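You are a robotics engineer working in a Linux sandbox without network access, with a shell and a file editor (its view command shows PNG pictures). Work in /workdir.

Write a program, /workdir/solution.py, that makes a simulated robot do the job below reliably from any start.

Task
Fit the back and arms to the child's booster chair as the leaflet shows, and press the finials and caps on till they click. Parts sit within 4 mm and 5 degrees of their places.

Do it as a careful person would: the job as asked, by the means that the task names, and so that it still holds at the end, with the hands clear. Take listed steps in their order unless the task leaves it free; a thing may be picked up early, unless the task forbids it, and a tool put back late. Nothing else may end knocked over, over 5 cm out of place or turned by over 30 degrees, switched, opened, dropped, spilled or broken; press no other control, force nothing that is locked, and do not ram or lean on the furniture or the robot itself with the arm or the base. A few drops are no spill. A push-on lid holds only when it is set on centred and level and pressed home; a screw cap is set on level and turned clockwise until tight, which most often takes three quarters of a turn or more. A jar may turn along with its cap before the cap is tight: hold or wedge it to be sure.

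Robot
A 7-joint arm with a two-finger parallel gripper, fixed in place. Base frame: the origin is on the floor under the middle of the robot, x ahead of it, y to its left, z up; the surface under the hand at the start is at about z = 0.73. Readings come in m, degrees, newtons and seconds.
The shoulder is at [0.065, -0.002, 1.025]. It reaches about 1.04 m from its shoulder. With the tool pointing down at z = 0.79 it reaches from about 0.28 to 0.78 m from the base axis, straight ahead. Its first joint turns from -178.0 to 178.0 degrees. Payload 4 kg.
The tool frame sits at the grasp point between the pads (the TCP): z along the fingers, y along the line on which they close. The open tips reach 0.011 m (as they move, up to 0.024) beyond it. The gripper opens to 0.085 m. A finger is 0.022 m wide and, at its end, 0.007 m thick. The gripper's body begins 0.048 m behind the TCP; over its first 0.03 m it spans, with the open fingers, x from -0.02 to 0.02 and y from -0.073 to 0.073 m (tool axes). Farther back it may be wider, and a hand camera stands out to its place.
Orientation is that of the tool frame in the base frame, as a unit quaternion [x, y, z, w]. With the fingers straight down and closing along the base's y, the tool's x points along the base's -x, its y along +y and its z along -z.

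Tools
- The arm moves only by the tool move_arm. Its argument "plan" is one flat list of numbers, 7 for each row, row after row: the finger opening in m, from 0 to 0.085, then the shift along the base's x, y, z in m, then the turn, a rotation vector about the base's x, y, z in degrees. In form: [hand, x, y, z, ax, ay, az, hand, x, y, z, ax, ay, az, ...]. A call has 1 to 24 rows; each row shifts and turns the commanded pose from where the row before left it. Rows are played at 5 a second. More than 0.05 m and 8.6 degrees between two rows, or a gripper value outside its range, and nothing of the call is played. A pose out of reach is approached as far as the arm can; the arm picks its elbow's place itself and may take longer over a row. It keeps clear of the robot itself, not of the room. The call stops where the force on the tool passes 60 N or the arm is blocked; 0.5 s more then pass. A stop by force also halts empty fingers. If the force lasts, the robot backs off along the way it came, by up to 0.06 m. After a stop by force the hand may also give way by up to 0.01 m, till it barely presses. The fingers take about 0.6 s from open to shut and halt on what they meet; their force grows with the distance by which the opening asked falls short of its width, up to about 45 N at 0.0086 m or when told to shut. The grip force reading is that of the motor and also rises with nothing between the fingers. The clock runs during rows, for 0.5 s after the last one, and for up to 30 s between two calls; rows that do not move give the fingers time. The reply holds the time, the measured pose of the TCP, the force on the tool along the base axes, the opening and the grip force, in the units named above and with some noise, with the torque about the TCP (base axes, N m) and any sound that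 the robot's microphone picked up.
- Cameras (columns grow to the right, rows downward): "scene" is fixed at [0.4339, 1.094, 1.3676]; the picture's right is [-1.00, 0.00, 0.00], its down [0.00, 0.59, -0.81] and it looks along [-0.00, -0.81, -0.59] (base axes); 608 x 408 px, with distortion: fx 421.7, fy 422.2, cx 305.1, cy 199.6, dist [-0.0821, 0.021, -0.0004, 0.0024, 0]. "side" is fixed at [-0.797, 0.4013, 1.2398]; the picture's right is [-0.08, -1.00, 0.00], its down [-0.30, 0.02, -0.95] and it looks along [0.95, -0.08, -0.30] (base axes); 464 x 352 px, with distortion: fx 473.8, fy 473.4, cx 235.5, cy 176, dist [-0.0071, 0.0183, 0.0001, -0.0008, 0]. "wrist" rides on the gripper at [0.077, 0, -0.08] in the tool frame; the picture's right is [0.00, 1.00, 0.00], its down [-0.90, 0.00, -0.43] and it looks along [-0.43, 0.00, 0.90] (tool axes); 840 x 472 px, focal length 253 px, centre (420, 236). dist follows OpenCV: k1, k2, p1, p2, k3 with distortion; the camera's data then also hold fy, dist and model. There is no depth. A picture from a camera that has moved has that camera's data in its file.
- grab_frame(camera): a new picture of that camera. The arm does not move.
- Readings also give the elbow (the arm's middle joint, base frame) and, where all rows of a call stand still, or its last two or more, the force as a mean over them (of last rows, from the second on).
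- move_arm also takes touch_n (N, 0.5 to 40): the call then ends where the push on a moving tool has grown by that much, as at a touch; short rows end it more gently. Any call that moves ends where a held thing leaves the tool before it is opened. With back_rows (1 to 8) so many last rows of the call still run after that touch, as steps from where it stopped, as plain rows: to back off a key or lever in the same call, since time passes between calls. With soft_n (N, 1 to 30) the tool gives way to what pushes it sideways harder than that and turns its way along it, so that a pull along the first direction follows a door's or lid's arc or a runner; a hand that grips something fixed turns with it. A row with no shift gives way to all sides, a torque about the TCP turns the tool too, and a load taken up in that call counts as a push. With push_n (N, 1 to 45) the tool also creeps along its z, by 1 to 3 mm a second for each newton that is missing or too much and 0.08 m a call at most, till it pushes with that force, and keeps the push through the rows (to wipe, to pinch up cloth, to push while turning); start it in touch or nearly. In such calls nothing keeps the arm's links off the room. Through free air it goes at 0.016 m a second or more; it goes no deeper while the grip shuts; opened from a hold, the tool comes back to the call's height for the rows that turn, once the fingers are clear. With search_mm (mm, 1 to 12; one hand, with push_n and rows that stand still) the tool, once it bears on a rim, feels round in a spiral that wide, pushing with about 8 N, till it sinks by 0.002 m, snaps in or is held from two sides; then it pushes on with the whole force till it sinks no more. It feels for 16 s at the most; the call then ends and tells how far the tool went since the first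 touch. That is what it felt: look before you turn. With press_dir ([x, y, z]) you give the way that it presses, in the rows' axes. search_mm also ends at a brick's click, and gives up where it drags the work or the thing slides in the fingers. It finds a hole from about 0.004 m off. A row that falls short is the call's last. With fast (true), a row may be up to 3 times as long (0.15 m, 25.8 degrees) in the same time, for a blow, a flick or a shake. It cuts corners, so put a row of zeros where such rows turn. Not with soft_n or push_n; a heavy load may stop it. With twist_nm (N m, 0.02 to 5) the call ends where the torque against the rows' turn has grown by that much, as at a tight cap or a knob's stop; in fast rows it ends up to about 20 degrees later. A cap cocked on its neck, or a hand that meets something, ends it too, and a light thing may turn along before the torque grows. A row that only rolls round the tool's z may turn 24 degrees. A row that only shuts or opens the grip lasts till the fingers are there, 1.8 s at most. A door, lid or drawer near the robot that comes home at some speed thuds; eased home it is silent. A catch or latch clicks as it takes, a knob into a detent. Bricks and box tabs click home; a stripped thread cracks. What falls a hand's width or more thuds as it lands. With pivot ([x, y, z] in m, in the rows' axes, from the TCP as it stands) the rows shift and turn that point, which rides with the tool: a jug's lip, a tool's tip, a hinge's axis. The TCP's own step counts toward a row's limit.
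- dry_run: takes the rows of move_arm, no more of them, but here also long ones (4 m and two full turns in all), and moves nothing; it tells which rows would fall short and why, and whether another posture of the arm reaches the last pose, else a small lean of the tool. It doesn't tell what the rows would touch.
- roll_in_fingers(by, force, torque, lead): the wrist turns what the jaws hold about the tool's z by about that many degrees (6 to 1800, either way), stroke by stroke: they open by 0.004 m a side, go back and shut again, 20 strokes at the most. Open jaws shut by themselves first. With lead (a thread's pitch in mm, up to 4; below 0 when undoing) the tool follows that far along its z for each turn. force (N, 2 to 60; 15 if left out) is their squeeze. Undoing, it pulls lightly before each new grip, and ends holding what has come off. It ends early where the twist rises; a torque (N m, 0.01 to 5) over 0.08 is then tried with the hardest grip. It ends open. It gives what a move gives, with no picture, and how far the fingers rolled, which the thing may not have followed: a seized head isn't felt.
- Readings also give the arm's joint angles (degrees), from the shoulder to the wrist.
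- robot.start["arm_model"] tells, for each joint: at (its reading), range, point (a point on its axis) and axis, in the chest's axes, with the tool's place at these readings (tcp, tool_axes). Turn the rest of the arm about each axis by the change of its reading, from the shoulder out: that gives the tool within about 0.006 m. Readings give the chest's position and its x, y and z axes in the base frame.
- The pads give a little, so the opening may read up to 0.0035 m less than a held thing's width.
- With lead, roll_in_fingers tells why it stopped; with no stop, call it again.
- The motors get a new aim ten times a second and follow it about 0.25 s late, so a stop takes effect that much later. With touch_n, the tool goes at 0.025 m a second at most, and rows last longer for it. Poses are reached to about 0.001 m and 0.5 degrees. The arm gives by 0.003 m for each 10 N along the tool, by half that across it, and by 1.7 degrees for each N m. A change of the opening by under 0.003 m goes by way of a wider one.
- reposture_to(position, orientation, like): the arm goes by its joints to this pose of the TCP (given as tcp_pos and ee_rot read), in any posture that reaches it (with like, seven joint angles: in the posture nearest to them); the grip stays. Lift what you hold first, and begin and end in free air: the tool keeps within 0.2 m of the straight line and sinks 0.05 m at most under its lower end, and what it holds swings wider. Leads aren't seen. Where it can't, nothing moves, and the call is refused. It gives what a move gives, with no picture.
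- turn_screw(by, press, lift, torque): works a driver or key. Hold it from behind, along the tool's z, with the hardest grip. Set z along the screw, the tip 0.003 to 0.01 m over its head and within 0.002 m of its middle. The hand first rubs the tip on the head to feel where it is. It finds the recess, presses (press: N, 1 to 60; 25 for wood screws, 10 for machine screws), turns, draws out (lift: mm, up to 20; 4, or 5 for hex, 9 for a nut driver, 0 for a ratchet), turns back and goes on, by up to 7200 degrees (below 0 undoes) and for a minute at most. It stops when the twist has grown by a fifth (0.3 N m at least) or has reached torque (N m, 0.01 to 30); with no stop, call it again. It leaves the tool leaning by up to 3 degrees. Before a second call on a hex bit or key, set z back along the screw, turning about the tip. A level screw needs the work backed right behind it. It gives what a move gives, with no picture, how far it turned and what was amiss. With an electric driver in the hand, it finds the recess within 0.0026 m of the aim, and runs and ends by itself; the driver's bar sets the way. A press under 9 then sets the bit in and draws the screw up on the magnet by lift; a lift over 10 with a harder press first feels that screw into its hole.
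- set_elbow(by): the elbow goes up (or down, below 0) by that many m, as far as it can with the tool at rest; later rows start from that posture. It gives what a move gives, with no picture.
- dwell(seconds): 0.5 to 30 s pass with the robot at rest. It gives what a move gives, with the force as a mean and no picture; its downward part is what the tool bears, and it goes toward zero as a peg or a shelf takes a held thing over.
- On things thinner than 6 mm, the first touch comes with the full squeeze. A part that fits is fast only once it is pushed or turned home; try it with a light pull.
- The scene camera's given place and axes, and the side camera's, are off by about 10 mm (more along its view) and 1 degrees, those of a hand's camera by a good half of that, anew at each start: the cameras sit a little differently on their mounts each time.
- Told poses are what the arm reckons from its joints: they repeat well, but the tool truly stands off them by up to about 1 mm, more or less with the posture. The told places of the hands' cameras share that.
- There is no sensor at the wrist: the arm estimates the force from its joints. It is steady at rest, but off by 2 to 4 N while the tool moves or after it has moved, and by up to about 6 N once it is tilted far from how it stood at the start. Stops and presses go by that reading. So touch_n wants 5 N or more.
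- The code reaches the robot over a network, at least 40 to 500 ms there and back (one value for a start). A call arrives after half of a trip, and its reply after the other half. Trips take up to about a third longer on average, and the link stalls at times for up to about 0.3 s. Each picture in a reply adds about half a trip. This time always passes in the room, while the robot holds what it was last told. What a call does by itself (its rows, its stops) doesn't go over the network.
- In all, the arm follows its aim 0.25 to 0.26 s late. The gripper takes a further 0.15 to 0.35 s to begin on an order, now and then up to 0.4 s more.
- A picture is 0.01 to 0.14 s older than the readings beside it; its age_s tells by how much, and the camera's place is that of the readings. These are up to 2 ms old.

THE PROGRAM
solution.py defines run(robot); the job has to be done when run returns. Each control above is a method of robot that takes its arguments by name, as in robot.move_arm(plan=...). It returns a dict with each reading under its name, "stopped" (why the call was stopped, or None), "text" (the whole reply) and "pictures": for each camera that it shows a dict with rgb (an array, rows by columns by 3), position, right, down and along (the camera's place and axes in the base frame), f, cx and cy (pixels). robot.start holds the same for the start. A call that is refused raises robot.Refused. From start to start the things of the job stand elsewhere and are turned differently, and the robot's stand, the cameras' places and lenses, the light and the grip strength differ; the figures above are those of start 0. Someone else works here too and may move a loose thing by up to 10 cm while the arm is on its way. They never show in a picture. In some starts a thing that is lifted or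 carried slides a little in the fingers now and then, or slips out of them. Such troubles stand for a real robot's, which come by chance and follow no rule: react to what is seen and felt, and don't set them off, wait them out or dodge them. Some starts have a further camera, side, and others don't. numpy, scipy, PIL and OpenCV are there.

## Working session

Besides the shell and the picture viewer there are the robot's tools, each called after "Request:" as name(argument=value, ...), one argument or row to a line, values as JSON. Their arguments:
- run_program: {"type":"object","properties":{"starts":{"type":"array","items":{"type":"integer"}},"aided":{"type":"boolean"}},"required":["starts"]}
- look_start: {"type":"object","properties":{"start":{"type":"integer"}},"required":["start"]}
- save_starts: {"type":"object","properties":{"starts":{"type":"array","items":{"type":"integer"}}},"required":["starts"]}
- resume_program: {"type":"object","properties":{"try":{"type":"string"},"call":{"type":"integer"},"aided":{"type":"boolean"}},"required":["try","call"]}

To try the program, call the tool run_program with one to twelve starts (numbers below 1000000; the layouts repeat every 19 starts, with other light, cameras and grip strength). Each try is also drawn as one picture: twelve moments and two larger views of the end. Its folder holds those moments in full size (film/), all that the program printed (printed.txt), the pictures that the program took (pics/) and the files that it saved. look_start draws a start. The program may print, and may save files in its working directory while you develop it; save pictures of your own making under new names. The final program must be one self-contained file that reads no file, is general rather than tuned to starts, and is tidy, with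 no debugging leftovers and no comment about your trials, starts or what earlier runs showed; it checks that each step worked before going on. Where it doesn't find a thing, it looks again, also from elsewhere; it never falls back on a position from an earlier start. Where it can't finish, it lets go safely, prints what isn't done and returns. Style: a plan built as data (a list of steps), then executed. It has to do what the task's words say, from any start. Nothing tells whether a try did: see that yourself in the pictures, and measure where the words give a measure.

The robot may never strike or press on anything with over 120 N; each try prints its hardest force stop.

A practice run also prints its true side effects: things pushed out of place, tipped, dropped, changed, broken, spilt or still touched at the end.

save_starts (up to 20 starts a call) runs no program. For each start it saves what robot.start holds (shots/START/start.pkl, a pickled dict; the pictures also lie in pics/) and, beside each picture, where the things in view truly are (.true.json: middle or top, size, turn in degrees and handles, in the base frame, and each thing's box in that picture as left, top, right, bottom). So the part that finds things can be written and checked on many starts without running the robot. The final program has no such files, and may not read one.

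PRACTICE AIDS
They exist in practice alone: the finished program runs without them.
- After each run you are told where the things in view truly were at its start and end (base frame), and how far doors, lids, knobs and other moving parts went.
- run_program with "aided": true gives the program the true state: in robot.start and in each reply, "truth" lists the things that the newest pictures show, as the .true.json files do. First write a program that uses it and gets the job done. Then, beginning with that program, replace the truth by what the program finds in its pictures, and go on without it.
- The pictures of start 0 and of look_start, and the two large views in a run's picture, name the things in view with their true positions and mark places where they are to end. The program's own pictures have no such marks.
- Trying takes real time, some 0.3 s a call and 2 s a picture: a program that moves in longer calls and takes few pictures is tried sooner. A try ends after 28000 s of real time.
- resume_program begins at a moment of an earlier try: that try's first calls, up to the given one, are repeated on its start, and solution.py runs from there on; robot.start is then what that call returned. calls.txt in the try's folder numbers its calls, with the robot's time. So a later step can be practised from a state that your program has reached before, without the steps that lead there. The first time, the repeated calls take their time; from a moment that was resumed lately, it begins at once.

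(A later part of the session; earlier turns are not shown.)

Request:
run_program(
  starts=[250,251,252,253,254,255,256,257],
  aided=true,
)

```text
start 250: the program ran to its end; ended at 500 s after 295 calls; force stops 0; side effects: none; picture: runs/052_start250/film.png
truly, at the start (base frame, m): booster chair seat middle [0.488, 0.411, 0.759], turned -46.0 degrees; chair back post middle [0.673, 0.278, 0.844], turned -48.0 degrees; chair back post middle [0.641, 0.314, 0.844], turned -48.0 degrees; chair arm post middle [0.525, 0.144, 0.795], turned -48.0 degrees; chair arm post middle [0.492, 0.18, 0.795], turned -48.0 degrees; chair spindle middle [0.636, 0.245, 0.826], turned -48.0 degrees; chair spindle middle [0.604, 0.28, 0.826], turned -48.0 degrees; chair spindle middle [0.599, 0.211, 0.826], turned -48.0 degrees; chair spindle middle [0.567, 0.247, 0.826], turned -48.0 degrees; chair spindle middle [0.562, 0.178, 0.826], turned -48.0 degrees; chair armrest middle [0.246, 0.519, 0.736], turned 58.0 degrees; chair armrest middle [0.407, 0.65, 0.736], turned -25.0 degrees; red crest rail middle [0.736, 0.227, 0.747], turned 57.0 degrees; red chair finial middle [0.328, 0.321, 0.741], turned 69.0 degrees; red chair finial middle [0.414, 0.25, 0.741], turned -32.0 degrees; dark armrest cap middle [0.236, 0.374, 0.738], turned 167.0 degrees
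truly, at the end (base frame, m): booster chair seat middle [0.455, 0.378, 0.759], turned -46.0 degrees; chair back post middle [0.596, 0.366, 0.864], turned -46.0 degrees; chair back post middle [0.445, 0.52, 0.864], turned -20.0 degrees; chair arm post middle [0.338, 0.415, 0.815], turned 2.0 degrees; chair arm post middle [0.489, 0.261, 0.815], turned -47.0 degrees; chair spindle middle [0.495, 0.469, 0.846], turned 29.0 degrees; chair spindle middle [0.546, 0.417, 0.846], turned -91.0 degrees; chair spindle middle [0.47, 0.494, 0.846], turned -91.0 degrees; chair spindle middle [0.52, 0.443, 0.846], turned -31.0 degrees; chair spindle middle [0.571, 0.391, 0.846], turned 45.0 degrees; chair armrest middle [0.538, 0.308, 0.857], turned -45.0 degrees; chair armrest middle [0.386, 0.462, 0.857], turned -45.0 degrees; red crest rail middle [0.521, 0.443, 0.943], turned -46.0 degrees; red chair finial middle [0.24, 0.446, 0.741], turned 92.0 degrees; red chair finial middle [0.581, 0.1, 0.741], turned -67.0 degrees; dark armrest cap middle [0.236, 0.374, 0.738], turned 167.0 degrees
finished 499.2

start 251: the program ran to its end; ended at 476 s after 296 calls; force stops 0; side effects: none; picture: runs/052_start251/film.png
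truly, at the start (base frame, m): booster chair seat middle [0.411, 0.411, 0.759], turned -45.0 degrees; chair back post middle [0.652, 0.309, 0.844], turned -47.0 degrees; chair back post middle [0.62, 0.345, 0.844], turned -47.0 degrees; chair arm post middle [0.505, 0.174, 0.795], turned -47.0 degrees; chair arm post middle [0.473, 0.209, 0.795], turned -47.0 degrees; chair spindle middle [0.616, 0.275, 0.826], turned -47.0 degrees; chair spindle middle [0.583, 0.311, 0.826], turned -47.0 degrees; chair spindle middle [0.579, 0.241, 0.826], turned -47.0 degrees; chair spindle middle [0.546, 0.277, 0.826], turned -47.0 degrees; chair spindle middle [0.542, 0.208, 0.826], turned -47.0 degrees; chair armrest middle [0.565, 0.491, 0.736], turned -134.0 degrees; chair armrest middle [0.355, 0.65, 0.736], turned -75.0 degrees; red crest rail middle [0.667, 0.235, 0.747], turned 39.0 degrees; red chair finial middle [0.234, 0.36, 0.741], turned 40.0 degrees; red chair finial middle [0.285, 0.526, 0.741], turned -48.0 degrees; dark armrest cap middle [0.263, 0.304, 0.738], turned 91.0 degrees
truly, at the end (base frame, m): booster chair seat middle [0.411, 0.411, 0.759], turned -45.0 degrees; chair back post middle [0.552, 0.4, 0.864], turned -30.0 degrees; chair back post middle [0.4, 0.552, 0.864], turned -15.0 degrees; chair arm post middle [0.293, 0.446, 0.815], turned 0.0 degrees; chair arm post middle [0.446, 0.293, 0.815], turned -46.0 degrees; chair spindle middle [0.425, 0.527, 0.846], turned -91.0 degrees; chair spindle middle [0.45, 0.501, 0.846], turned 30.0 degrees; chair spindle middle [0.476, 0.476, 0.846], turned -30.0 degrees; chair spindle middle [0.501, 0.451, 0.846], turned 30.0 degrees; chair spindle middle [0.527, 0.425, 0.846], turned 30.0 degrees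; chair armrest middle [0.495, 0.342, 0.857], turned -45.0 degrees; chair armrest middle [0.342, 0.494, 0.857], turned -45.0 degrees; red crest rail middle [0.476, 0.476, 0.943], turned 135.0 degrees; red chair finial middle [0.234, 0.36, 0.741], turned 40.0 degrees; red chair finial middle [0.285, 0.526, 0.741], turned -48.0 degrees; dark armrest cap middle [0.263, 0.304, 0.738], turned 91.0 degrees
Trying to fit the armrest at 108 mm: forced drop.
finished 475.5

start 252: the program ran to its end; ended at 471 s after 268 calls; force stops 0; side effects: none; picture: runs/052_start252/film.png
truly, at the start (base frame, m): booster chair seat middle [0.459, 0.592, 0.759], turned -124.0 degrees; chair back post middle [0.633, 0.449, 0.844], turned -42.0 degrees; chair back post middle [0.598, 0.481, 0.844], turned -42.0 degrees; chair arm post middle [0.5, 0.299, 0.795], turned -42.0 degrees; chair arm post middle [0.464, 0.331, 0.795], turned -42.0 degrees; chair spindle middle [0.6, 0.411, 0.826], turned -42.0 degrees; chair spindle middle [0.564, 0.443, 0.826], turned -42.0 degrees; chair spindle middle [0.567, 0.374, 0.826], turned -42.0 degrees; chair spindle middle [0.531, 0.406, 0.826], turned -42.0 degrees; chair spindle middle [0.533, 0.337, 0.826], turned -42.0 degrees; chair armrest middle [0.148, 0.675, 0.736], turned 77.0 degrees; chair armrest middle [0.305, 0.774, 0.736], turned -62.0 degrees; red crest rail middle [0.685, 0.383, 0.747], turned -144.0 degrees; red chair finial middle [0.283, 0.444, 0.741], turned -151.0 degrees; red chair finial middle [0.404, 0.297, 0.741], turned 108.0 degrees; dark armrest cap middle [0.232, 0.488, 0.738], turned -164.0 degrees
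truly, at the end (base frame, m): booster chair seat middle [0.37, 0.459, 0.759], turned -124.0 degrees; chair back post middle [0.386, 0.318, 0.864], turned -35.0 degrees; chair back post middle [0.507, 0.497, 0.864], turned -35.0 degrees; chair arm post middle [0.383, 0.581, 0.815], turned -20.0 degrees; chair arm post middle [0.262, 0.402, 0.815], turned -20.0 degrees; chair spindle middle [0.6, 0.411, 0.826], turned -41.0 degrees; chair spindle middle [0.564, 0.443, 0.826], turned -41.0 degrees; chair spindle middle [0.567, 0.373, 0.826], turned -41.0 degrees; chair spindle middle [0.531, 0.405, 0.826], turned -41.0 degrees; chair spindle middle [0.534, 0.336, 0.826], turned -41.0 degrees; chair armrest middle [0.469, 0.528, 0.787], turned 2.0 degrees; chair armrest middle [0.439, 0.543, 0.857], turned -124.0 degrees; red crest rail middle [0.685, 0.383, 0.747], turned -144.0 degrees; red chair finial middle [0.131, 0.577, 0.741], turned -131.0 degrees; red chair finial middle [0.17, 0.623, 0.741], turned 127.0 degrees; dark armrest cap middle [0.215, 0.665, 0.738], turned -163.0 degrees
Trying to fit the armrest at -108 mm: forced drop.
Trying to fit the armrest at 108 mm: there is no way to bring the armrest to its place.
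Trying to fit the armrest at 108 mm: there is no way to bring the armrest to its place.
Trying to fit the armrest at 108 mm: there is no way to bring the armrest to its place.
Trying to fit the armrest at 108 mm: there is no way to bring the armrest to its place.
GAVE UP at step 8 470.6

start 253: the program ran to its end; ended at 668 s after 325 calls; force stops 0; side effects: booster arm0 on the floor; picture: runs/052_start253/film.png
truly, at the start (base frame, m): booster chair seat middle [0.472, 0.514, 0.759], turned -137.0 degrees; chair back post middle [0.635, 0.344, 0.844], turned -53.0 degrees; chair back post middle [0.606, 0.382, 0.844], turned -53.0 degrees; chair arm post middle [0.476, 0.223, 0.795], turned -53.0 degrees; chair arm post middle [0.447, 0.261, 0.795], turned -53.0 degrees; chair spindle middle [0.596, 0.314, 0.826], turned -53.0 degrees; chair spindle middle [0.566, 0.352, 0.826], turned -53.0 degrees; chair spindle middle [0.556, 0.284, 0.826], turned -53.0 degrees; chair spindle middle [0.527, 0.322, 0.826], turned -53.0 degrees; chair spindle middle [0.516, 0.253, 0.826], turned -53.0 degrees; chair armrest middle [0.447, 0.769, 0.736], turned -42.0 degrees; chair armrest middle [0.325, 0.73, 0.736], turned -41.0 degrees; red crest rail middle [0.661, 0.239, 0.747], turned -135.0 degrees; red chair finial middle [0.337, 0.358, 0.741], turned -47.0 degrees; red chair finial middle [0.161, 0.53, 0.741], turned 78.0 degrees; dark armrest cap middle [0.213, 0.483, 0.738], turned 17.0 degrees
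truly, at the end (base frame, m): booster chair seat middle [0.385, 0.441, 0.759], turned -136.0 degrees; chair back post middle [0.372, 0.3, 0.864], turned -43.0 degrees; chair back post middle [0.527, 0.451, 0.864], turned -31.0 degrees; chair arm post middle [0.268, 0.408, 0.815], turned -16.0 degrees; chair arm post middle [0.423, 0.558, 0.815], turned -31.0 degrees; chair spindle middle [0.596, 0.314, 0.826], turned -53.0 degrees; chair spindle middle [0.566, 0.352, 0.826], turned -53.0 degrees; chair spindle middle [0.556, 0.284, 0.826], turned -53.0 degrees; chair spindle middle [0.527, 0.322, 0.826], turned -53.0 degrees; chair spindle middle [0.516, 0.253, 0.826], turned -53.0 degrees; chair armrest middle [0.677, 0.451, 0.006], turned 12.0 degrees; chair armrest middle [0.47, 0.51, 0.857], turned -136.0 degrees; red crest rail middle [0.661, 0.239, 0.747], turned -135.0 degrees; red chair finial middle [0.236, 0.553, 0.741], turned -19.0 degrees; red chair finial middle [0.161, 0.53, 0.741], turned 78.0 degrees; dark armrest cap middle [0.183, 0.592, 0.738], turned 19.0 degrees
Trying to find the parts: it found no way there; nothing moved.
Trying to find the parts: it found no way there; nothing moved.
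Trying to fit the armrest at 108 mm: forced drop.
Trying to fit the armrest at 108 mm: no armrest was found.
Trying to fit the armrest at 108 mm: no armrest was found.
Trying to fit the armrest at 108 mm: no armrest was found.
GAVE UP at step 8 667.9

start 254: the program ran to its end; ended at 682 s after 362 calls; force stops 0; side effects: none; picture: runs/052_start254/film.png
truly, at the start (base frame, m): booster chair seat middle [0.711, 0.098, 0.759], turned -91.0 degrees; chair back post middle [0.785, -0.119, 0.844], turned -74.0 degrees; chair back post middle [0.771, -0.073, 0.844], turned -74.0 degrees; chair arm post middle [0.593, -0.175, 0.795], turned -74.0 degrees; chair arm post middle [0.579, -0.129, 0.795], turned -74.0 degrees; chair spindle middle [0.737, -0.133, 0.826], turned -74.0 degrees; chair spindle middle [0.723, -0.087, 0.826], turned -74.0 degrees; chair spindle middle [0.689, -0.147, 0.826], turned -74.0 degrees; chair spindle middle [0.675, -0.101, 0.826], turned -74.0 degrees; chair spindle middle [0.641, -0.161, 0.826], turned -74.0 degrees; chair armrest middle [0.777, 0.274, 0.736], turned -82.0 degrees; chair armrest middle [0.698, 0.355, 0.736], turned -83.0 degrees; red crest rail middle [0.649, -0.241, 0.747], turned -6.0 degrees; red chair finial middle [0.546, 0.075, 0.741], turned -172.0 degrees; red chair finial middle [0.513, 0.266, 0.741], turned -114.0 degrees; dark armrest cap middle [0.495, -0.042, 0.738], turned 122.0 degrees
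truly, at the end (base frame, m): booster chair seat middle [0.615, 0.106, 0.759], turned -91.0 degrees; chair back post middle [0.705, -0.003, 0.864], turned -60.0 degrees; chair back post middle [0.709, 0.213, 0.864], turned -61.0 degrees; chair arm post middle [0.555, -0.001, 0.815], turned -60.0 degrees; chair arm post middle [0.559, 0.215, 0.815], turned -30.0 degrees; chair spindle middle [0.706, 0.033, 0.846], turned -136.0 degrees; chair spindle middle [0.708, 0.177, 0.846], turned 14.0 degrees; chair spindle middle [0.707, 0.105, 0.846], turned -46.0 degrees; chair spindle middle [0.708, 0.141, 0.846], turned -1.0 degrees; chair spindle middle [0.707, 0.069, 0.846], turned -1.0 degrees; chair armrest middle [0.624, -0.002, 0.857], turned -91.0 degrees; chair armrest middle [0.627, 0.214, 0.857], turned -91.0 degrees; red crest rail middle [0.707, 0.105, 0.943], turned 89.0 degrees; red chair finial middle [0.498, -0.121, 0.741], turned 112.0 degrees; red chair finial middle [0.494, 0.347, 0.741], turned -105.0 degrees; dark armrest cap middle [0.535, -0.071, 0.738], turned 23.0 degrees
Trying to draw the seat within reach: the seat is not where it was.
Trying to fit the crest rail at 0 mm: forced drop.
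finished 681.3

start 255: the program ran to its end; ended at 1409 s after 586 calls; force stops 0; side effects: none; picture: runs/052_start255/film.png
truly, at the start (base frame, m): booster chair seat middle [0.374, 0.442, 0.759], turned -45.0 degrees; chair back post middle [0.623, 0.361, 0.844], turned -44.0 degrees; chair back post middle [0.589, 0.395, 0.844], turned -44.0 degrees; chair arm post middle [0.483, 0.218, 0.795], turned -44.0 degrees; chair arm post middle [0.449, 0.252, 0.795], turned -44.0 degrees; chair spindle middle [0.588, 0.326, 0.826], turned -44.0 degrees; chair spindle middle [0.554, 0.359, 0.826], turned -44.0 degrees; chair spindle middle [0.553, 0.29, 0.826], turned -44.0 degrees; chair spindle middle [0.519, 0.323, 0.826], turned -44.0 degrees; chair spindle middle [0.518, 0.254, 0.826], turned -44.0 degrees; chair armrest middle [0.537, 0.533, 0.736], turned -147.0 degrees; chair armrest middle [0.343, 0.746, 0.736], turned -47.0 degrees; red crest rail middle [0.611, 0.24, 0.747], turned 33.0 degrees; red chair finial middle [0.13, 0.545, 0.741], turned 91.0 degrees; red chair finial middle [0.177, 0.37, 0.741], turned 151.0 degrees; dark armrest cap middle [0.212, 0.537, 0.738], turned 18.0 degrees
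truly, at the end (base frame, m): booster chair seat middle [0.374, 0.442, 0.759], turned -45.0 degrees; chair back post middle [0.516, 0.43, 0.864], turned -30.0 degrees; chair back post middle [0.364, 0.584, 0.864], turned -18.0 degrees; chair arm post middle [0.409, 0.324, 0.815], turned -31.0 degrees; chair arm post middle [0.257, 0.479, 0.815], turned -14.0 degrees; chair spindle middle [0.59, 0.326, 0.826], turned -44.0 degrees; chair spindle middle [0.555, 0.359, 0.826], turned -44.0 degrees; chair spindle middle [0.555, 0.29, 0.826], turned -44.0 degrees; chair spindle middle [0.52, 0.323, 0.826], turned -44.0 degrees; chair spindle middle [0.524, 0.258, 0.826], turned -51.0 degrees; chair armrest middle [0.305, 0.526, 0.857], turned -46.0 degrees; chair armrest middle [0.199, 0.508, 0.743], turned 115.0 degrees; red crest rail middle [0.611, 0.24, 0.747], turned 33.0 degrees; red chair finial middle [0.13, 0.545, 0.741], turned 91.0 degrees; red chair finial middle [0.177, 0.37, 0.741], turned 151.0 degrees; dark armrest cap middle [0.211, 0.539, 0.738], turned 18.0 degrees
Trying to fit the armrest at -108 mm: forced drop.
Trying to fit the armrest at 108 mm: no armrest was found.
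Trying to fit the armrest at 108 mm: no armrest was found.
Trying to fit the armrest at 108 mm: no armrest was found.
Trying to fit the armrest at 108 mm: no armrest was found.
GAVE UP at step 8 1408.5

start 256: the program ran to its end; ended at 793 s after 465 calls; force stops 0; side effects: none; picture: runs/052_start256/film.png
truly, at the start (base frame, m): booster chair seat middle [0.415, 0.397, 0.759], turned -43.0 degrees; chair back post middle [0.627, 0.268, 0.844], turned -45.0 degrees; chair back post middle [0.594, 0.302, 0.844], turned -45.0 degrees; chair arm post middle [0.485, 0.127, 0.795], turned -45.0 degrees; chair arm post middle [0.451, 0.162, 0.795], turned -45.0 degrees; chair spindle middle [0.592, 0.233, 0.826], turned -45.0 degrees; chair spindle middle [0.558, 0.267, 0.826], turned -45.0 degrees; chair spindle middle [0.556, 0.198, 0.826], turned -45.0 degrees; chair spindle middle [0.522, 0.232, 0.826], turned -45.0 degrees; chair spindle middle [0.521, 0.162, 0.826], turned -45.0 degrees; chair armrest middle [0.376, 0.621, 0.736], turned -54.0 degrees; chair armrest middle [0.238, 0.607, 0.736], turned -47.0 degrees; red crest rail middle [0.712, 0.219, 0.747], turned 41.0 degrees; red chair finial middle [0.122, 0.454, 0.741], turned 143.0 degrees; red chair finial middle [0.596, 0.463, 0.741], turned -124.0 degrees; dark armrest cap middle [0.211, 0.485, 0.738], turned 87.0 degrees
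truly, at the end (base frame, m): booster chair seat middle [0.357, 0.322, 0.759], turned -30.0 degrees; chair back post middle [0.496, 0.348, 0.864], turned -20.0 degrees; chair back post middle [0.309, 0.456, 0.864], turned 3.0 degrees; chair arm post middle [0.422, 0.218, 0.815], turned -18.0 degrees; chair arm post middle [0.235, 0.326, 0.815], turned 3.0 degrees; chair spindle middle [0.341, 0.438, 0.846], turned -75.0 degrees; chair spindle middle [0.403, 0.402, 0.846], turned -17.0 degrees; chair spindle middle [0.465, 0.366, 0.846], turned 60.0 degrees; chair spindle middle [0.372, 0.42, 0.846], turned 45.0 degrees; chair spindle middle [0.434, 0.384, 0.846], turned -61.0 degrees; chair armrest middle [0.455, 0.277, 0.857], turned -30.0 degrees; chair armrest middle [0.269, 0.385, 0.857], turned -30.0 degrees; red crest rail middle [0.643, 0.495, 0.74], turned 140.0 degrees; red chair finial middle [0.122, 0.454, 0.741], turned 143.0 degrees; red chair finial middle [0.596, 0.463, 0.741], turned -124.0 degrees; dark armrest cap middle [0.211, 0.485, 0.738], turned 87.0 degrees
Trying to fit the armrest at -108 mm: the armrest does not sit in its place.
Trying to fit the crest rail at 0 mm: forced drop.
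Trying to fit the crest rail at 0 mm: there is no way to bring the crest rail to its place.
Trying to fit the crest rail at 0 mm: there is no way to bring the crest rail to its place.
Trying to fit the crest rail at 0 mm: there is no way to bring the crest rail to its place.
GAVE UP at step 14 793.1

start 257: the program ran to its end; ended at 971 s after 425 calls; force stops 0; side effects: none; picture: runs/052_start257/film.png
truly, at the start (base frame, m): booster chair seat middle [0.404, 0.454, 0.759], turned -43.0 degrees; chair back post middle [0.601, 0.31, 0.844], turned -47.0 degrees; chair back post middle [0.568, 0.345, 0.844], turned -47.0 degrees; chair arm post middle [0.455, 0.173, 0.795], turned -47.0 degrees; chair arm post middle [0.422, 0.208, 0.795], turned -47.0 degrees; chair spindle middle [0.564, 0.276, 0.826], turned -47.0 degrees; chair spindle middle [0.531, 0.311, 0.826], turned -47.0 degrees; chair spindle middle [0.528, 0.241, 0.826], turned -47.0 degrees; chair spindle middle [0.495, 0.276, 0.826], turned -47.0 degrees; chair spindle middle [0.492, 0.207, 0.826], turned -47.0 degrees; chair armrest middle [0.325, 0.621, 0.736], turned -43.0 degrees; chair armrest middle [0.124, 0.577, 0.736], turned 111.0 degrees; red crest rail middle [0.596, 0.193, 0.747], turned -134.0 degrees; red chair finial middle [0.191, 0.388, 0.741], turned -158.0 degrees; red chair finial middle [0.437, 0.658, 0.741], turned -84.0 degrees; dark armrest cap middle [0.195, 0.496, 0.738], turned 85.0 degrees
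truly, at the end (base frame, m): booster chair seat middle [0.404, 0.454, 0.759], turned -43.0 degrees; chair back post middle [0.545, 0.45, 0.864], turned -28.0 degrees; chair back post middle [0.387, 0.595, 0.864], turned -13.0 degrees; chair arm post middle [0.285, 0.485, 0.815], turned -13.0 degrees; chair arm post middle [0.444, 0.338, 0.815], turned -28.0 degrees; chair spindle middle [0.519, 0.473, 0.846], turned 32.0 degrees; chair spindle middle [0.413, 0.571, 0.846], turned 47.0 degrees; chair spindle middle [0.493, 0.498, 0.846], turned 32.0 degrees; chair spindle middle [0.466, 0.522, 0.846], turned -28.0 degrees; chair spindle middle [0.44, 0.546, 0.846], turned -73.0 degrees; chair armrest middle [0.49, 0.389, 0.857], turned -43.0 degrees; chair armrest middle [0.331, 0.535, 0.857], turned -43.0 degrees; red crest rail middle [0.47, 0.439, 0.862], turned 172.0 degrees; red chair finial middle [0.191, 0.388, 0.741], turned -158.0 degrees; red chair finial middle [0.249, 0.653, 0.741], turned -70.0 degrees; dark armrest cap middle [0.195, 0.496, 0.738], turned 85.0 degrees
Trying to fit the armrest at 108 mm: the part slipped out of the fingers.
Trying to fit the crest rail at 0 mm: forced drop.
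Trying to fit the crest rail at 0 mm: no crest rail was found.
Trying to fit the crest rail at 0 mm: no crest rail was found.
Trying to fit the crest rail at 0 mm: no crest rail was found.
GAVE UP at step 14 970.6
```

```bash
cd /workdir; sed -n 1,32p runs/052_start253/dev.txt | grep -v PIC | cut -c1-170; grep -c "found no way" runs/0*/printed.txt | grep -v ":0"; n=$(grep -n "does not sit" runs/052_start256/dev.txt | head -1 | cut -d: -f1); sed -n $((n-32)),$((n+28))p runs/052_start256/dev.txt | grep -v "PIC" | sed 's/T \[[^]]*\]//' | cut -c1-150
```

```text
[  0   0.0] == survey (state 0)
[  4   1.6]   move 2  [0.3303 1.0705] [  8 172   0   0] F [0.3, 1.0, -0.6] T [-0.1, 0.23, -0.13] gap 85.0 elb 219
[  5   3.6]   set_ 0 {'by': 0.15} [0.3301 1.0701] [  8 172   0   0] F [0.9, -0.1, -0.6] T [0.01, 0.11, 0.06] gap 85.0 elb 80 out of reach, approached as far as the arm ca
[  6   7.8]   move 11  [0.33 1.07] [ 55 172   0   0] F [0.9, 0.2, -0.2] T [0.04, 0.3, -0.04] gap 85.0 elb 237
[  7   7.8] == recover (state 1)
[  8   8.7]   move 1  [0.3298 1.07  ] [ 55 172   0   0] F [1.4, -0.4, 0.0] T [0.06, 0.37, 0.03] gap 85.0 elb 236
[  9  10.2]   move 5  [0.3302 1.1604] [ 55 172   0   0] F [-0.7, -0.2, 0.6] T [0.14, 0.09, -0.21] gap 85.0 elb 223
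[  9  10.2] == survey (state 2)
[ 13  11.9]   move 2  [0.3298 1.0696] [ 55 172   0   0] F [-0.4, 0.1, 0.4] T [0.03, 0.25, 0.17] gap 85.0 elb 245
[ 14  12.9]   set_ 0 {'by': 0.15} [0.3298 1.0699] [ 55 172   0   0] F [-0.6, 0.8, 0.4] T [-0.14, -0.04, 0.0] gap 85.0 elb 238 out of reach, approached as far as the arm c
[ 15  14.7]   move 6  [0.3302 1.0701] [ 55 172   0   0] F [-0.1, 0.5, 0.7] T [-0.24, 0.18, 0.01] gap 85.0 elb 238
[ 16  14.7] == recover (state 3)
[ 17  15.6]   move 1  [0.3302 1.0701] [ 55 172   0   0] F [-0.2, 0.8, 0.3] T [-0.31, 0.16, 0.0] gap 85.0 elb 238
[ 18  17.2]   move 5  [0.3303 1.1605] [ 55 172   0   0] F [-1.4, -0.3, -0.1] T [-0.07, -0.14, -0.08] gap 85.0 elb 220
[ 18  17.2] == survey (state 4)
[ 22  18.8]   move 2  [0.3299 1.0693] [ 55 172   0   0] F [-1.8, -0.2, 0.6] T [0.1, -0.08, 0.01] gap 85.0 elb 242
[ 23  19.8]   set_ 0 {'by': 0.15} [0.3299 1.0695] [ 55 172   0   0] F [-1.7, 0.6, -0.2] T [-0.05, -0.07, 0.02] gap 85.0 elb 242 out of reach, approached as far as the arm
[ 24  21.5]   move 6  [0.3299 1.0695] [ 55 172   0   0] F [-1.3, 1.2, 0.4] T [-0.16, -0.16, -0.21] gap 85.0 elb 242
[ 25  34.2]   repo 0  [0.3304 1.0698] [55  0  0  0] F [-0.9, 0.2, 0.5] T [-0.1, -0.01, 0.03] gap 85.0 elb -8
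[ 26  35.7]   move 4  [0.4107 1.0801] [35  0 15  0] F [-0.3, 1.6, 1.2] T [-0.38, 0.11, 0.01] gap 0.0 elb -4
[ 28  37.1]   move 3  [0.5494 1.08  ] [38  0 30  0] F [-1.5, 0.3, 0.9] T [-0.15, -0.3, -0.06] gap 0.0 elb -7
runs/031_start143/printed.txt:1
runs/052_start253/printed.txt:2
[106 176.2]     fit chair 1 sup 0.85 ends 0.81 n 497 [-0.  -0.  -0.3  0.1 -0.   0. ] lean 0.1
[106 176.2]     held armrest sup 0.81 ends 0.73 n 107 pads [-0.  -0.2 -0. ] origin [-0.1 -0.2  0. ] [ 0.  -0.1 -0. ] lean 0.3 z 0.8658
[106 176.2]        true-held [ 0.2  0.2 -0.3] tilt 1
[107 179.4]   move 10 {'touch_n': 9.0} [0.5237 0.8775] [ 60 -13  10   0] F [0.1, -1.1, 0.4]  gap 29.9 elb -28 stopped in row 10: TOUCH; the commanded 
[108 179.4]     fit chair 1 sup 0.88 ends 0.87 n 476 [ 0.3  0.3 -0.5  0.  -0.1  0. ] lean 0.1
[108 179.4]     held armrest sup 0.85 ends 0.84 n 103 pads [ 0.6 -0.  -0.1] origin [ 0.6 -0.  -0.1] [0.  0.  0.1] lean 0.4 z 0.8512
[108 179.4]        true-held [1.  0.9 0.2] tilt 0
[108 179.4] == press (state 35) seat  0
[109 181.5]   move 4 {'touch_n': 10.0} [0.524  0.8776] [ 60 -13  10   0] F [0.5, -3.4, 0.5]  gap 29.9 elb -28 stopped in row 4: TOUCH; the commanded p
[109 181.5] == let_go (state 36)  seat
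[110 182.7]   move 1  [0.5235 0.8774] [ 60 -13  10   0] F [0.8, -2.6, 0.4]  gap 47.9 elb -28
[111 183.6]   move 2  [0.523  0.9073] [ 60 -13  10   0] F [0.6, -0.8, 0.0]  gap 47.9 elb -28
[111 183.6] == verify (state 37) armrest
[112 183.6]     fit chair 1 sup 0.88 ends 0.86 n 592 [-0.3 -0.1 -0.2  0.1 -0.1 -0. ] lean 0.1
[112 183.6]     fit chair 1 sup 0.87 ends 0.86 n 594 [ 0.  -0.  -0.2  0.1 -0.1  0. ] lean 0.1
[112 183.6]     fit armrest 1 sup 0.52 ends 0.65 n 124 [-1.5  0.1  0.6 -0.1 -0.3  0.7] lean 0.4
[113 189.2]   move 16  [0.489  0.9024] [56 84  3  0] F [0.9, -1.1, 0.3]  gap 0.0 elb -102
[114 190.7]   set_ 0 {'by': 0.15} [0.489  0.9027] [56 84  3  0] F [1.1, -0.3, 1.6]  gap 0.0 elb -50 out of reach, approached as far as the arm can: ro
[115 192.3]   move 5  [0.4733 0.8902] [ 51 128   0   0] F [-0.6, 0.2, 0.5]  gap 0.0 elb -71
[117 194.3]   set_ 0 {'by': 0.15} [0.4731 0.891 ] [ 51 128   0   0] F [-0.1, -0.2, 0.2]  gap 0.0 elb -45 out of reach, approached as far as the arm ca
[118 198.1]   move 16  [0.4621 0.8691] [70 19 20  0] F [-0.4, -1.1, -2.3]  gap 0.0 elb -14
[120 199.7]   move 3  [0.5577 0.8905] [67 23  0  0] F [1.4, -0.4, 1.1]  gap 0.0 elb 9
[122 202.9]   move 12  [0.6477 0.8901] [ 65 -66   0   0] F [0.8, -1.1, 0.1]  gap 0.0 elb 50
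[123 202.9]     fit chair 5 sup 0.71 ends 0.64 n 2149 [-0.2 -0.2  0.1  0.1 -0.1  0.1] lean 0.2
[123 202.9]     fit armrest 5 sup 0.65 ends 0.54 n 546 [-0.  -0.6  1.4 -4.4  0.2  0.3] lean 4.4
[123 202.9] !!  verify the armrest does not sit in its place
[123 202.9] !!  fit the armrest does not sit in its place
[123 202.9] == recover (state 38)
[124 204.4]   move 1  [0.6476 0.8901] [ 65 -66   0   0] F [0.3, -2.5, 0.5]  gap 18.0 elb 50
[125 206.0]   move 5  [0.6477 0.9802] [ 65 -66   0   0] F [0.3, 0.3, 0.2]  gap 18.0 elb 36
[125 206.0] == search (state 39)
[126 209.6]   move 11  [0.4092 1.081 ] [28  0 15  0] F [1.1, -0.2, -0.3]  gap 0.0 elb 3
[128 211.2]   move 4  [0.5511 1.0797] [31  0 30  0] F [0.2, -2.8, -1.4]  gap 0.0 elb 35
[130 214.3]   move 8  [0.5497 1.0793] [68  0 30  0] F [-0.9, -3.1, -3.0]  gap 0.0 elb 13
[132 216.6]   move 4  [0.4101 1.0807] [70  0 15  0] F [1.1, -1.3, -1.9]  gap 0.0 elb -1
[134 219.8]   move 12  [0.6001 1.0486] [ 48 -70   0   0] F [1.2, 0.7, 0.0]  gap 0.0 elb 46
[135 219.8]     find_rack True
[135 219.8] == look_closely (state 40) armrest
[136 227.4]   move 24  [0.483  0.9024] [ 51 113   0   0] F [1.4, -0.8, -0.8]  gap 0.0 elb -34
[137 228.4]   move 2  [0.4735 0.8904] [ 51 128   0   0] F [2.1, -0.4, 1.8]  gap 0.0 elb -45
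[139 232.9]   move 15  [0.4623 0.8681] [70 19 20  0] F [1.6, -2.0, -0.6]  gap 0.0 elb -13
[141 234.6]   move 3  [0.5577 0.8891] [67 23  0  0] F [2.1, -1.6, 0.5]  gap 0.0 elb 13
[143 238.0]   move 12  [0.6484 0.8912] [ 65 -66   0   0] F [1.2, -0.3, -0.8]  gap 0.0 elb 53
[145 240.6]   move 7  [0.5568 0.8896] [ 52 -23   0   0] F [0.1, -0.1, -0.8]  gap 0.0 elb 50
```

```bash
cd /workdir && wc -l src/*.py && cat src/e_arm.py
```

```text
   160 src/a_core.py
   234 src/b_shapes.py
   101 src/c_parts.py
   247 src/d_view.py
   164 src/e_arm.py
   439 src/f_world.py
   327 src/g_plan.py
   524 src/h_job.py
  2196 total
# --------------------------------------------------------------------------- the arm

class Kinematics:
    """The arm as shoulder, elbow and wrist, with the elbow straight up; it has to stay clear of the walls."""

    def __init__(self, start):
        model = start["arm_model"]
        points = np.array(model["point"]) + start["chest position"]
        self.shoulder = at_height(points[0], points[1][2])
        self.upper = norm(points[3] - points[1])
        self.fore = norm(points[5] - points[3])
        self.tool = norm(np.array(model["tcp"]) + start["chest position"] - points[5])
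        self.walls = np.zeros((0, 3))

    def outward(self, p):
        return bearing(p - self.shoulder)

    def polar(self, pose):
        """A tool pose as bearing and radius from the shoulder, height, yaw from that bearing, pitch and roll."""
        yaw, roll, pitch = Rotation.from_matrix(pose.R @ DOWN).as_euler("ZXY", degrees=True)
        out = self.outward(pose.p)
        return np.array([out, apart(pose.p, self.shoulder), pose.p[2], wrap(yaw - out), -pitch, -roll])

    def pose(self, polar):
        out, radius, z, yaw, pitch, roll = np.array(polar, float).T
        place = at_height(self.shoulder, 0) + radius[..., None] * heading(out)
        return Pose(place, hand(out + yaw, pitch, roll)).raised(z)

    def wrist(self, pose):
        return pose.p - self.tool * pose.R[..., 2] - self.shoulder

    def joints(self, pose):
        z, w, a, b = pose.R[..., 2], self.wrist(pose), self.upper, self.fore
        bend = np.arccos(np.clip((dot(w, w) - a * a - b * b) / (2 * a * b), -1, 1))
        lift = np.arctan2(norm(w[..., :2]), w[..., 2]) - np.arctan2(b * np.sin(bend), a + b * np.cos(bend))
        out, left, slope = heading(bearing(w)), heading(bearing(w) + 90), (lift + bend)[..., None]
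        along, under = np.sin(slope) * out + np.cos(slope) * UP, np.cos(slope) * out - np.sin(slope) * UP
        swivel = np.arctan2(-dot(z, left), dot(z, under))
        hinge = np.cos(swivel)[..., None] * left + np.sin(swivel)[..., None] * under
        spin = np.arctan2(dot(pose.R[..., 0], hinge), -dot(pose.R[..., 1], hinge))
        tilt = np.arccos(np.clip(dot(z, along), -1, 1))
        return np.array([bearing(w), *np.degrees([lift, 0 * lift, bend, swivel, tilt, spin])])

    @staticmethod
    def sway(joints):
        """How far the elbow wanders to the left as the wrist turns to these angles."""
        return (0.9 * joints[4] - 0.47 * joints[6]) * MM

    def elbow(self, joints):
        out, aside = self.upper * np.sin(np.radians(joints[1])), self.sway(joints)
        return self.shoulder + out[..., None] * heading(joints[0]) + aside[..., None] * heading(joints[0] + 90)

    def slack(self, pose):
        """How far the pose is from the nearest limit: 1 or more is easy, under 0 is not to be tried."""
        q, spare = self.joints(pose), self.upper + self.fore - 0.008 - norm(self.wrist(pose))
        return np.min([spare / 0.03, (138 - q[3]) / 10, (q[5] - 12) / 12, (112 - q[5]) / 8, (100 - abs(q[4])) / 30,
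                       (174 - abs(q[6])) / 15, (off_walls(self.walls, self.elbow(q)) - 0.11) / 0.03], axis=0)


class Arm:
    """Straight moves of the tool, with the commanded pose (aim) kept in step with the robot's."""

    def __init__(self, robot):
        self.robot, self.kin, self.reply = robot, Kinematics(robot.start), robot.start
        self.aim, self.opening, self.clicks, self.held_by = self.pose, min(self.gap, 0.085), 0, None

    @property
    def pose(self):
        return Pose(self.reply["tcp_pos"], Rotation.from_quat(self.reply["ee_rot"]).as_matrix())

    @property
    def force(self):
        return np.array(self.reply.get("mean force", self.reply["force"]), float)

    @property
    def gap(self):
        return self.reply["finger_gap"]

    def play(self, rows, **options):
        """Plays rows of (shift, turn); gives why it stopped early, or None."""
        for i in range(0, len(rows), 24):
            plan = [float(v) for row in rows[i:i + 24] for v in (self.opening, *row)]
            self.reply = self.robot.move_arm(plan=plan, **options)
            sounds = [line for line in self.reply["text"].splitlines() if line.startswith("heard")]
            self.clicks += any("snap" in sound or "click" in sound for sound in sounds)
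            stop = self.reply["stopped"] or next((key for key in self.reply if key.startswith("out of reach")), None)
            if stop:
                self.aim = self.pose
            if self.held_by and self.gap < 0.003:
                self.held_by = None
                raise Slipped("the part slipped out of the fingers")
            if stop:
                return stop
        return None

    def rows_through(self, poses, step, swing):
        rows = []
        for pose in poses:
            shift, rotation = pose.p - self.aim.p, turn_between(self.aim.R, pose.R)
            count = int(max(1, np.ceil(norm(shift) / step), np.ceil(norm(rotation) / swing)))
            rows += [np.r_[shift, rotation] / count] * count
            self.aim = pose
        return rows

    def move(self, *poses, step=0.049):
        stop = self.play(self.rows_through(poses, step, 8.5))
        if stop:
            raise Trouble(f"a move ended early ({stop})")

    def rise(self, height):
        """Goes straight up, as far as the arm reaches."""
        self.play(self.rows_through([self.aim.raised(height)], 0.02, 8.5))

    def feel(self, *poses, newtons=8.0, step=0.004):
        """Moves slowly through the poses; True if it touched something on the way."""
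        return self.play(self.rows_through(poses, step, 2.0), touch_n=newtons) is not None

    def grip(self, opening):
        self.opening, self.held_by = float(opening), None
        self.play([np.zeros(6)])

    def picture(self, camera="wrist"):
        return self.robot.grab_frame(camera=camera)["pictures"][camera]

    @property
    def sway(self):
        return (self.reply["elbow"] - self.kin.shoulder) @ heading(bearing(self.kin.wrist(self.pose)) + 90)

    def raise_elbow(self):
        """Brings the elbow back up if it has wandered to one side."""
        if abs(self.sway) > 0.065:
            self.reply = self.robot.set_elbow(by=0.15)
            self.aim = self.pose

    def follow(self, poses):
        """Moves through the poses, with a halt wherever the elbow would wander too far."""
        while poses:
            self.raise_elbow()
            sways = self.kin.sway(self.kin.joints(gather([self.aim, *poses])))
            count = max(np.cumprod(abs(self.sway + sways[1:] - sways[0]) < 0.085).sum(), 3)
            self.move(*poses[:count])
            poses = poses[count:]

    def face(self, outward):
        """Draws the hand in, swings it to that side and only there unwinds the joints."""
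        now = self.kin.polar(self.aim)
        self.move(self.kin.pose([now[0], 0.33, 1.07, *now[3:]]))
        self.raise_elbow()
        self.move(*self.kin.pose([[now[0] + a, 0.33, 1.07, *now[3:]] for a in np.linspace(0, wrap(outward - now[0]), 6)]))
        self.unwind(self.kin.pose([outward, 0.33, 1.07, 0, 0, 0]))

    def right_wrist(self):
        """Turns the wrist back, high over the table, if it has bent over to the other side."""
        if self.reply["joint angles"][5] < 0:
            self.rise(max(1.07 - self.aim.p[2], 0))
            self.unwind(self.aim)

    def unwind(self, pose):
        """Goes by the joints to this pose, in the posture that the kinematics reckon with."""
        self.reply = self.robot.reposture_to(position=pose.p.tolist(), like=self.kin.joints(pose).tolist(),
                                             orientation=Rotation.from_matrix(pose.R).as_quat().tolist())
        self.aim = self.pose if self.reply["stopped"] else pose
```

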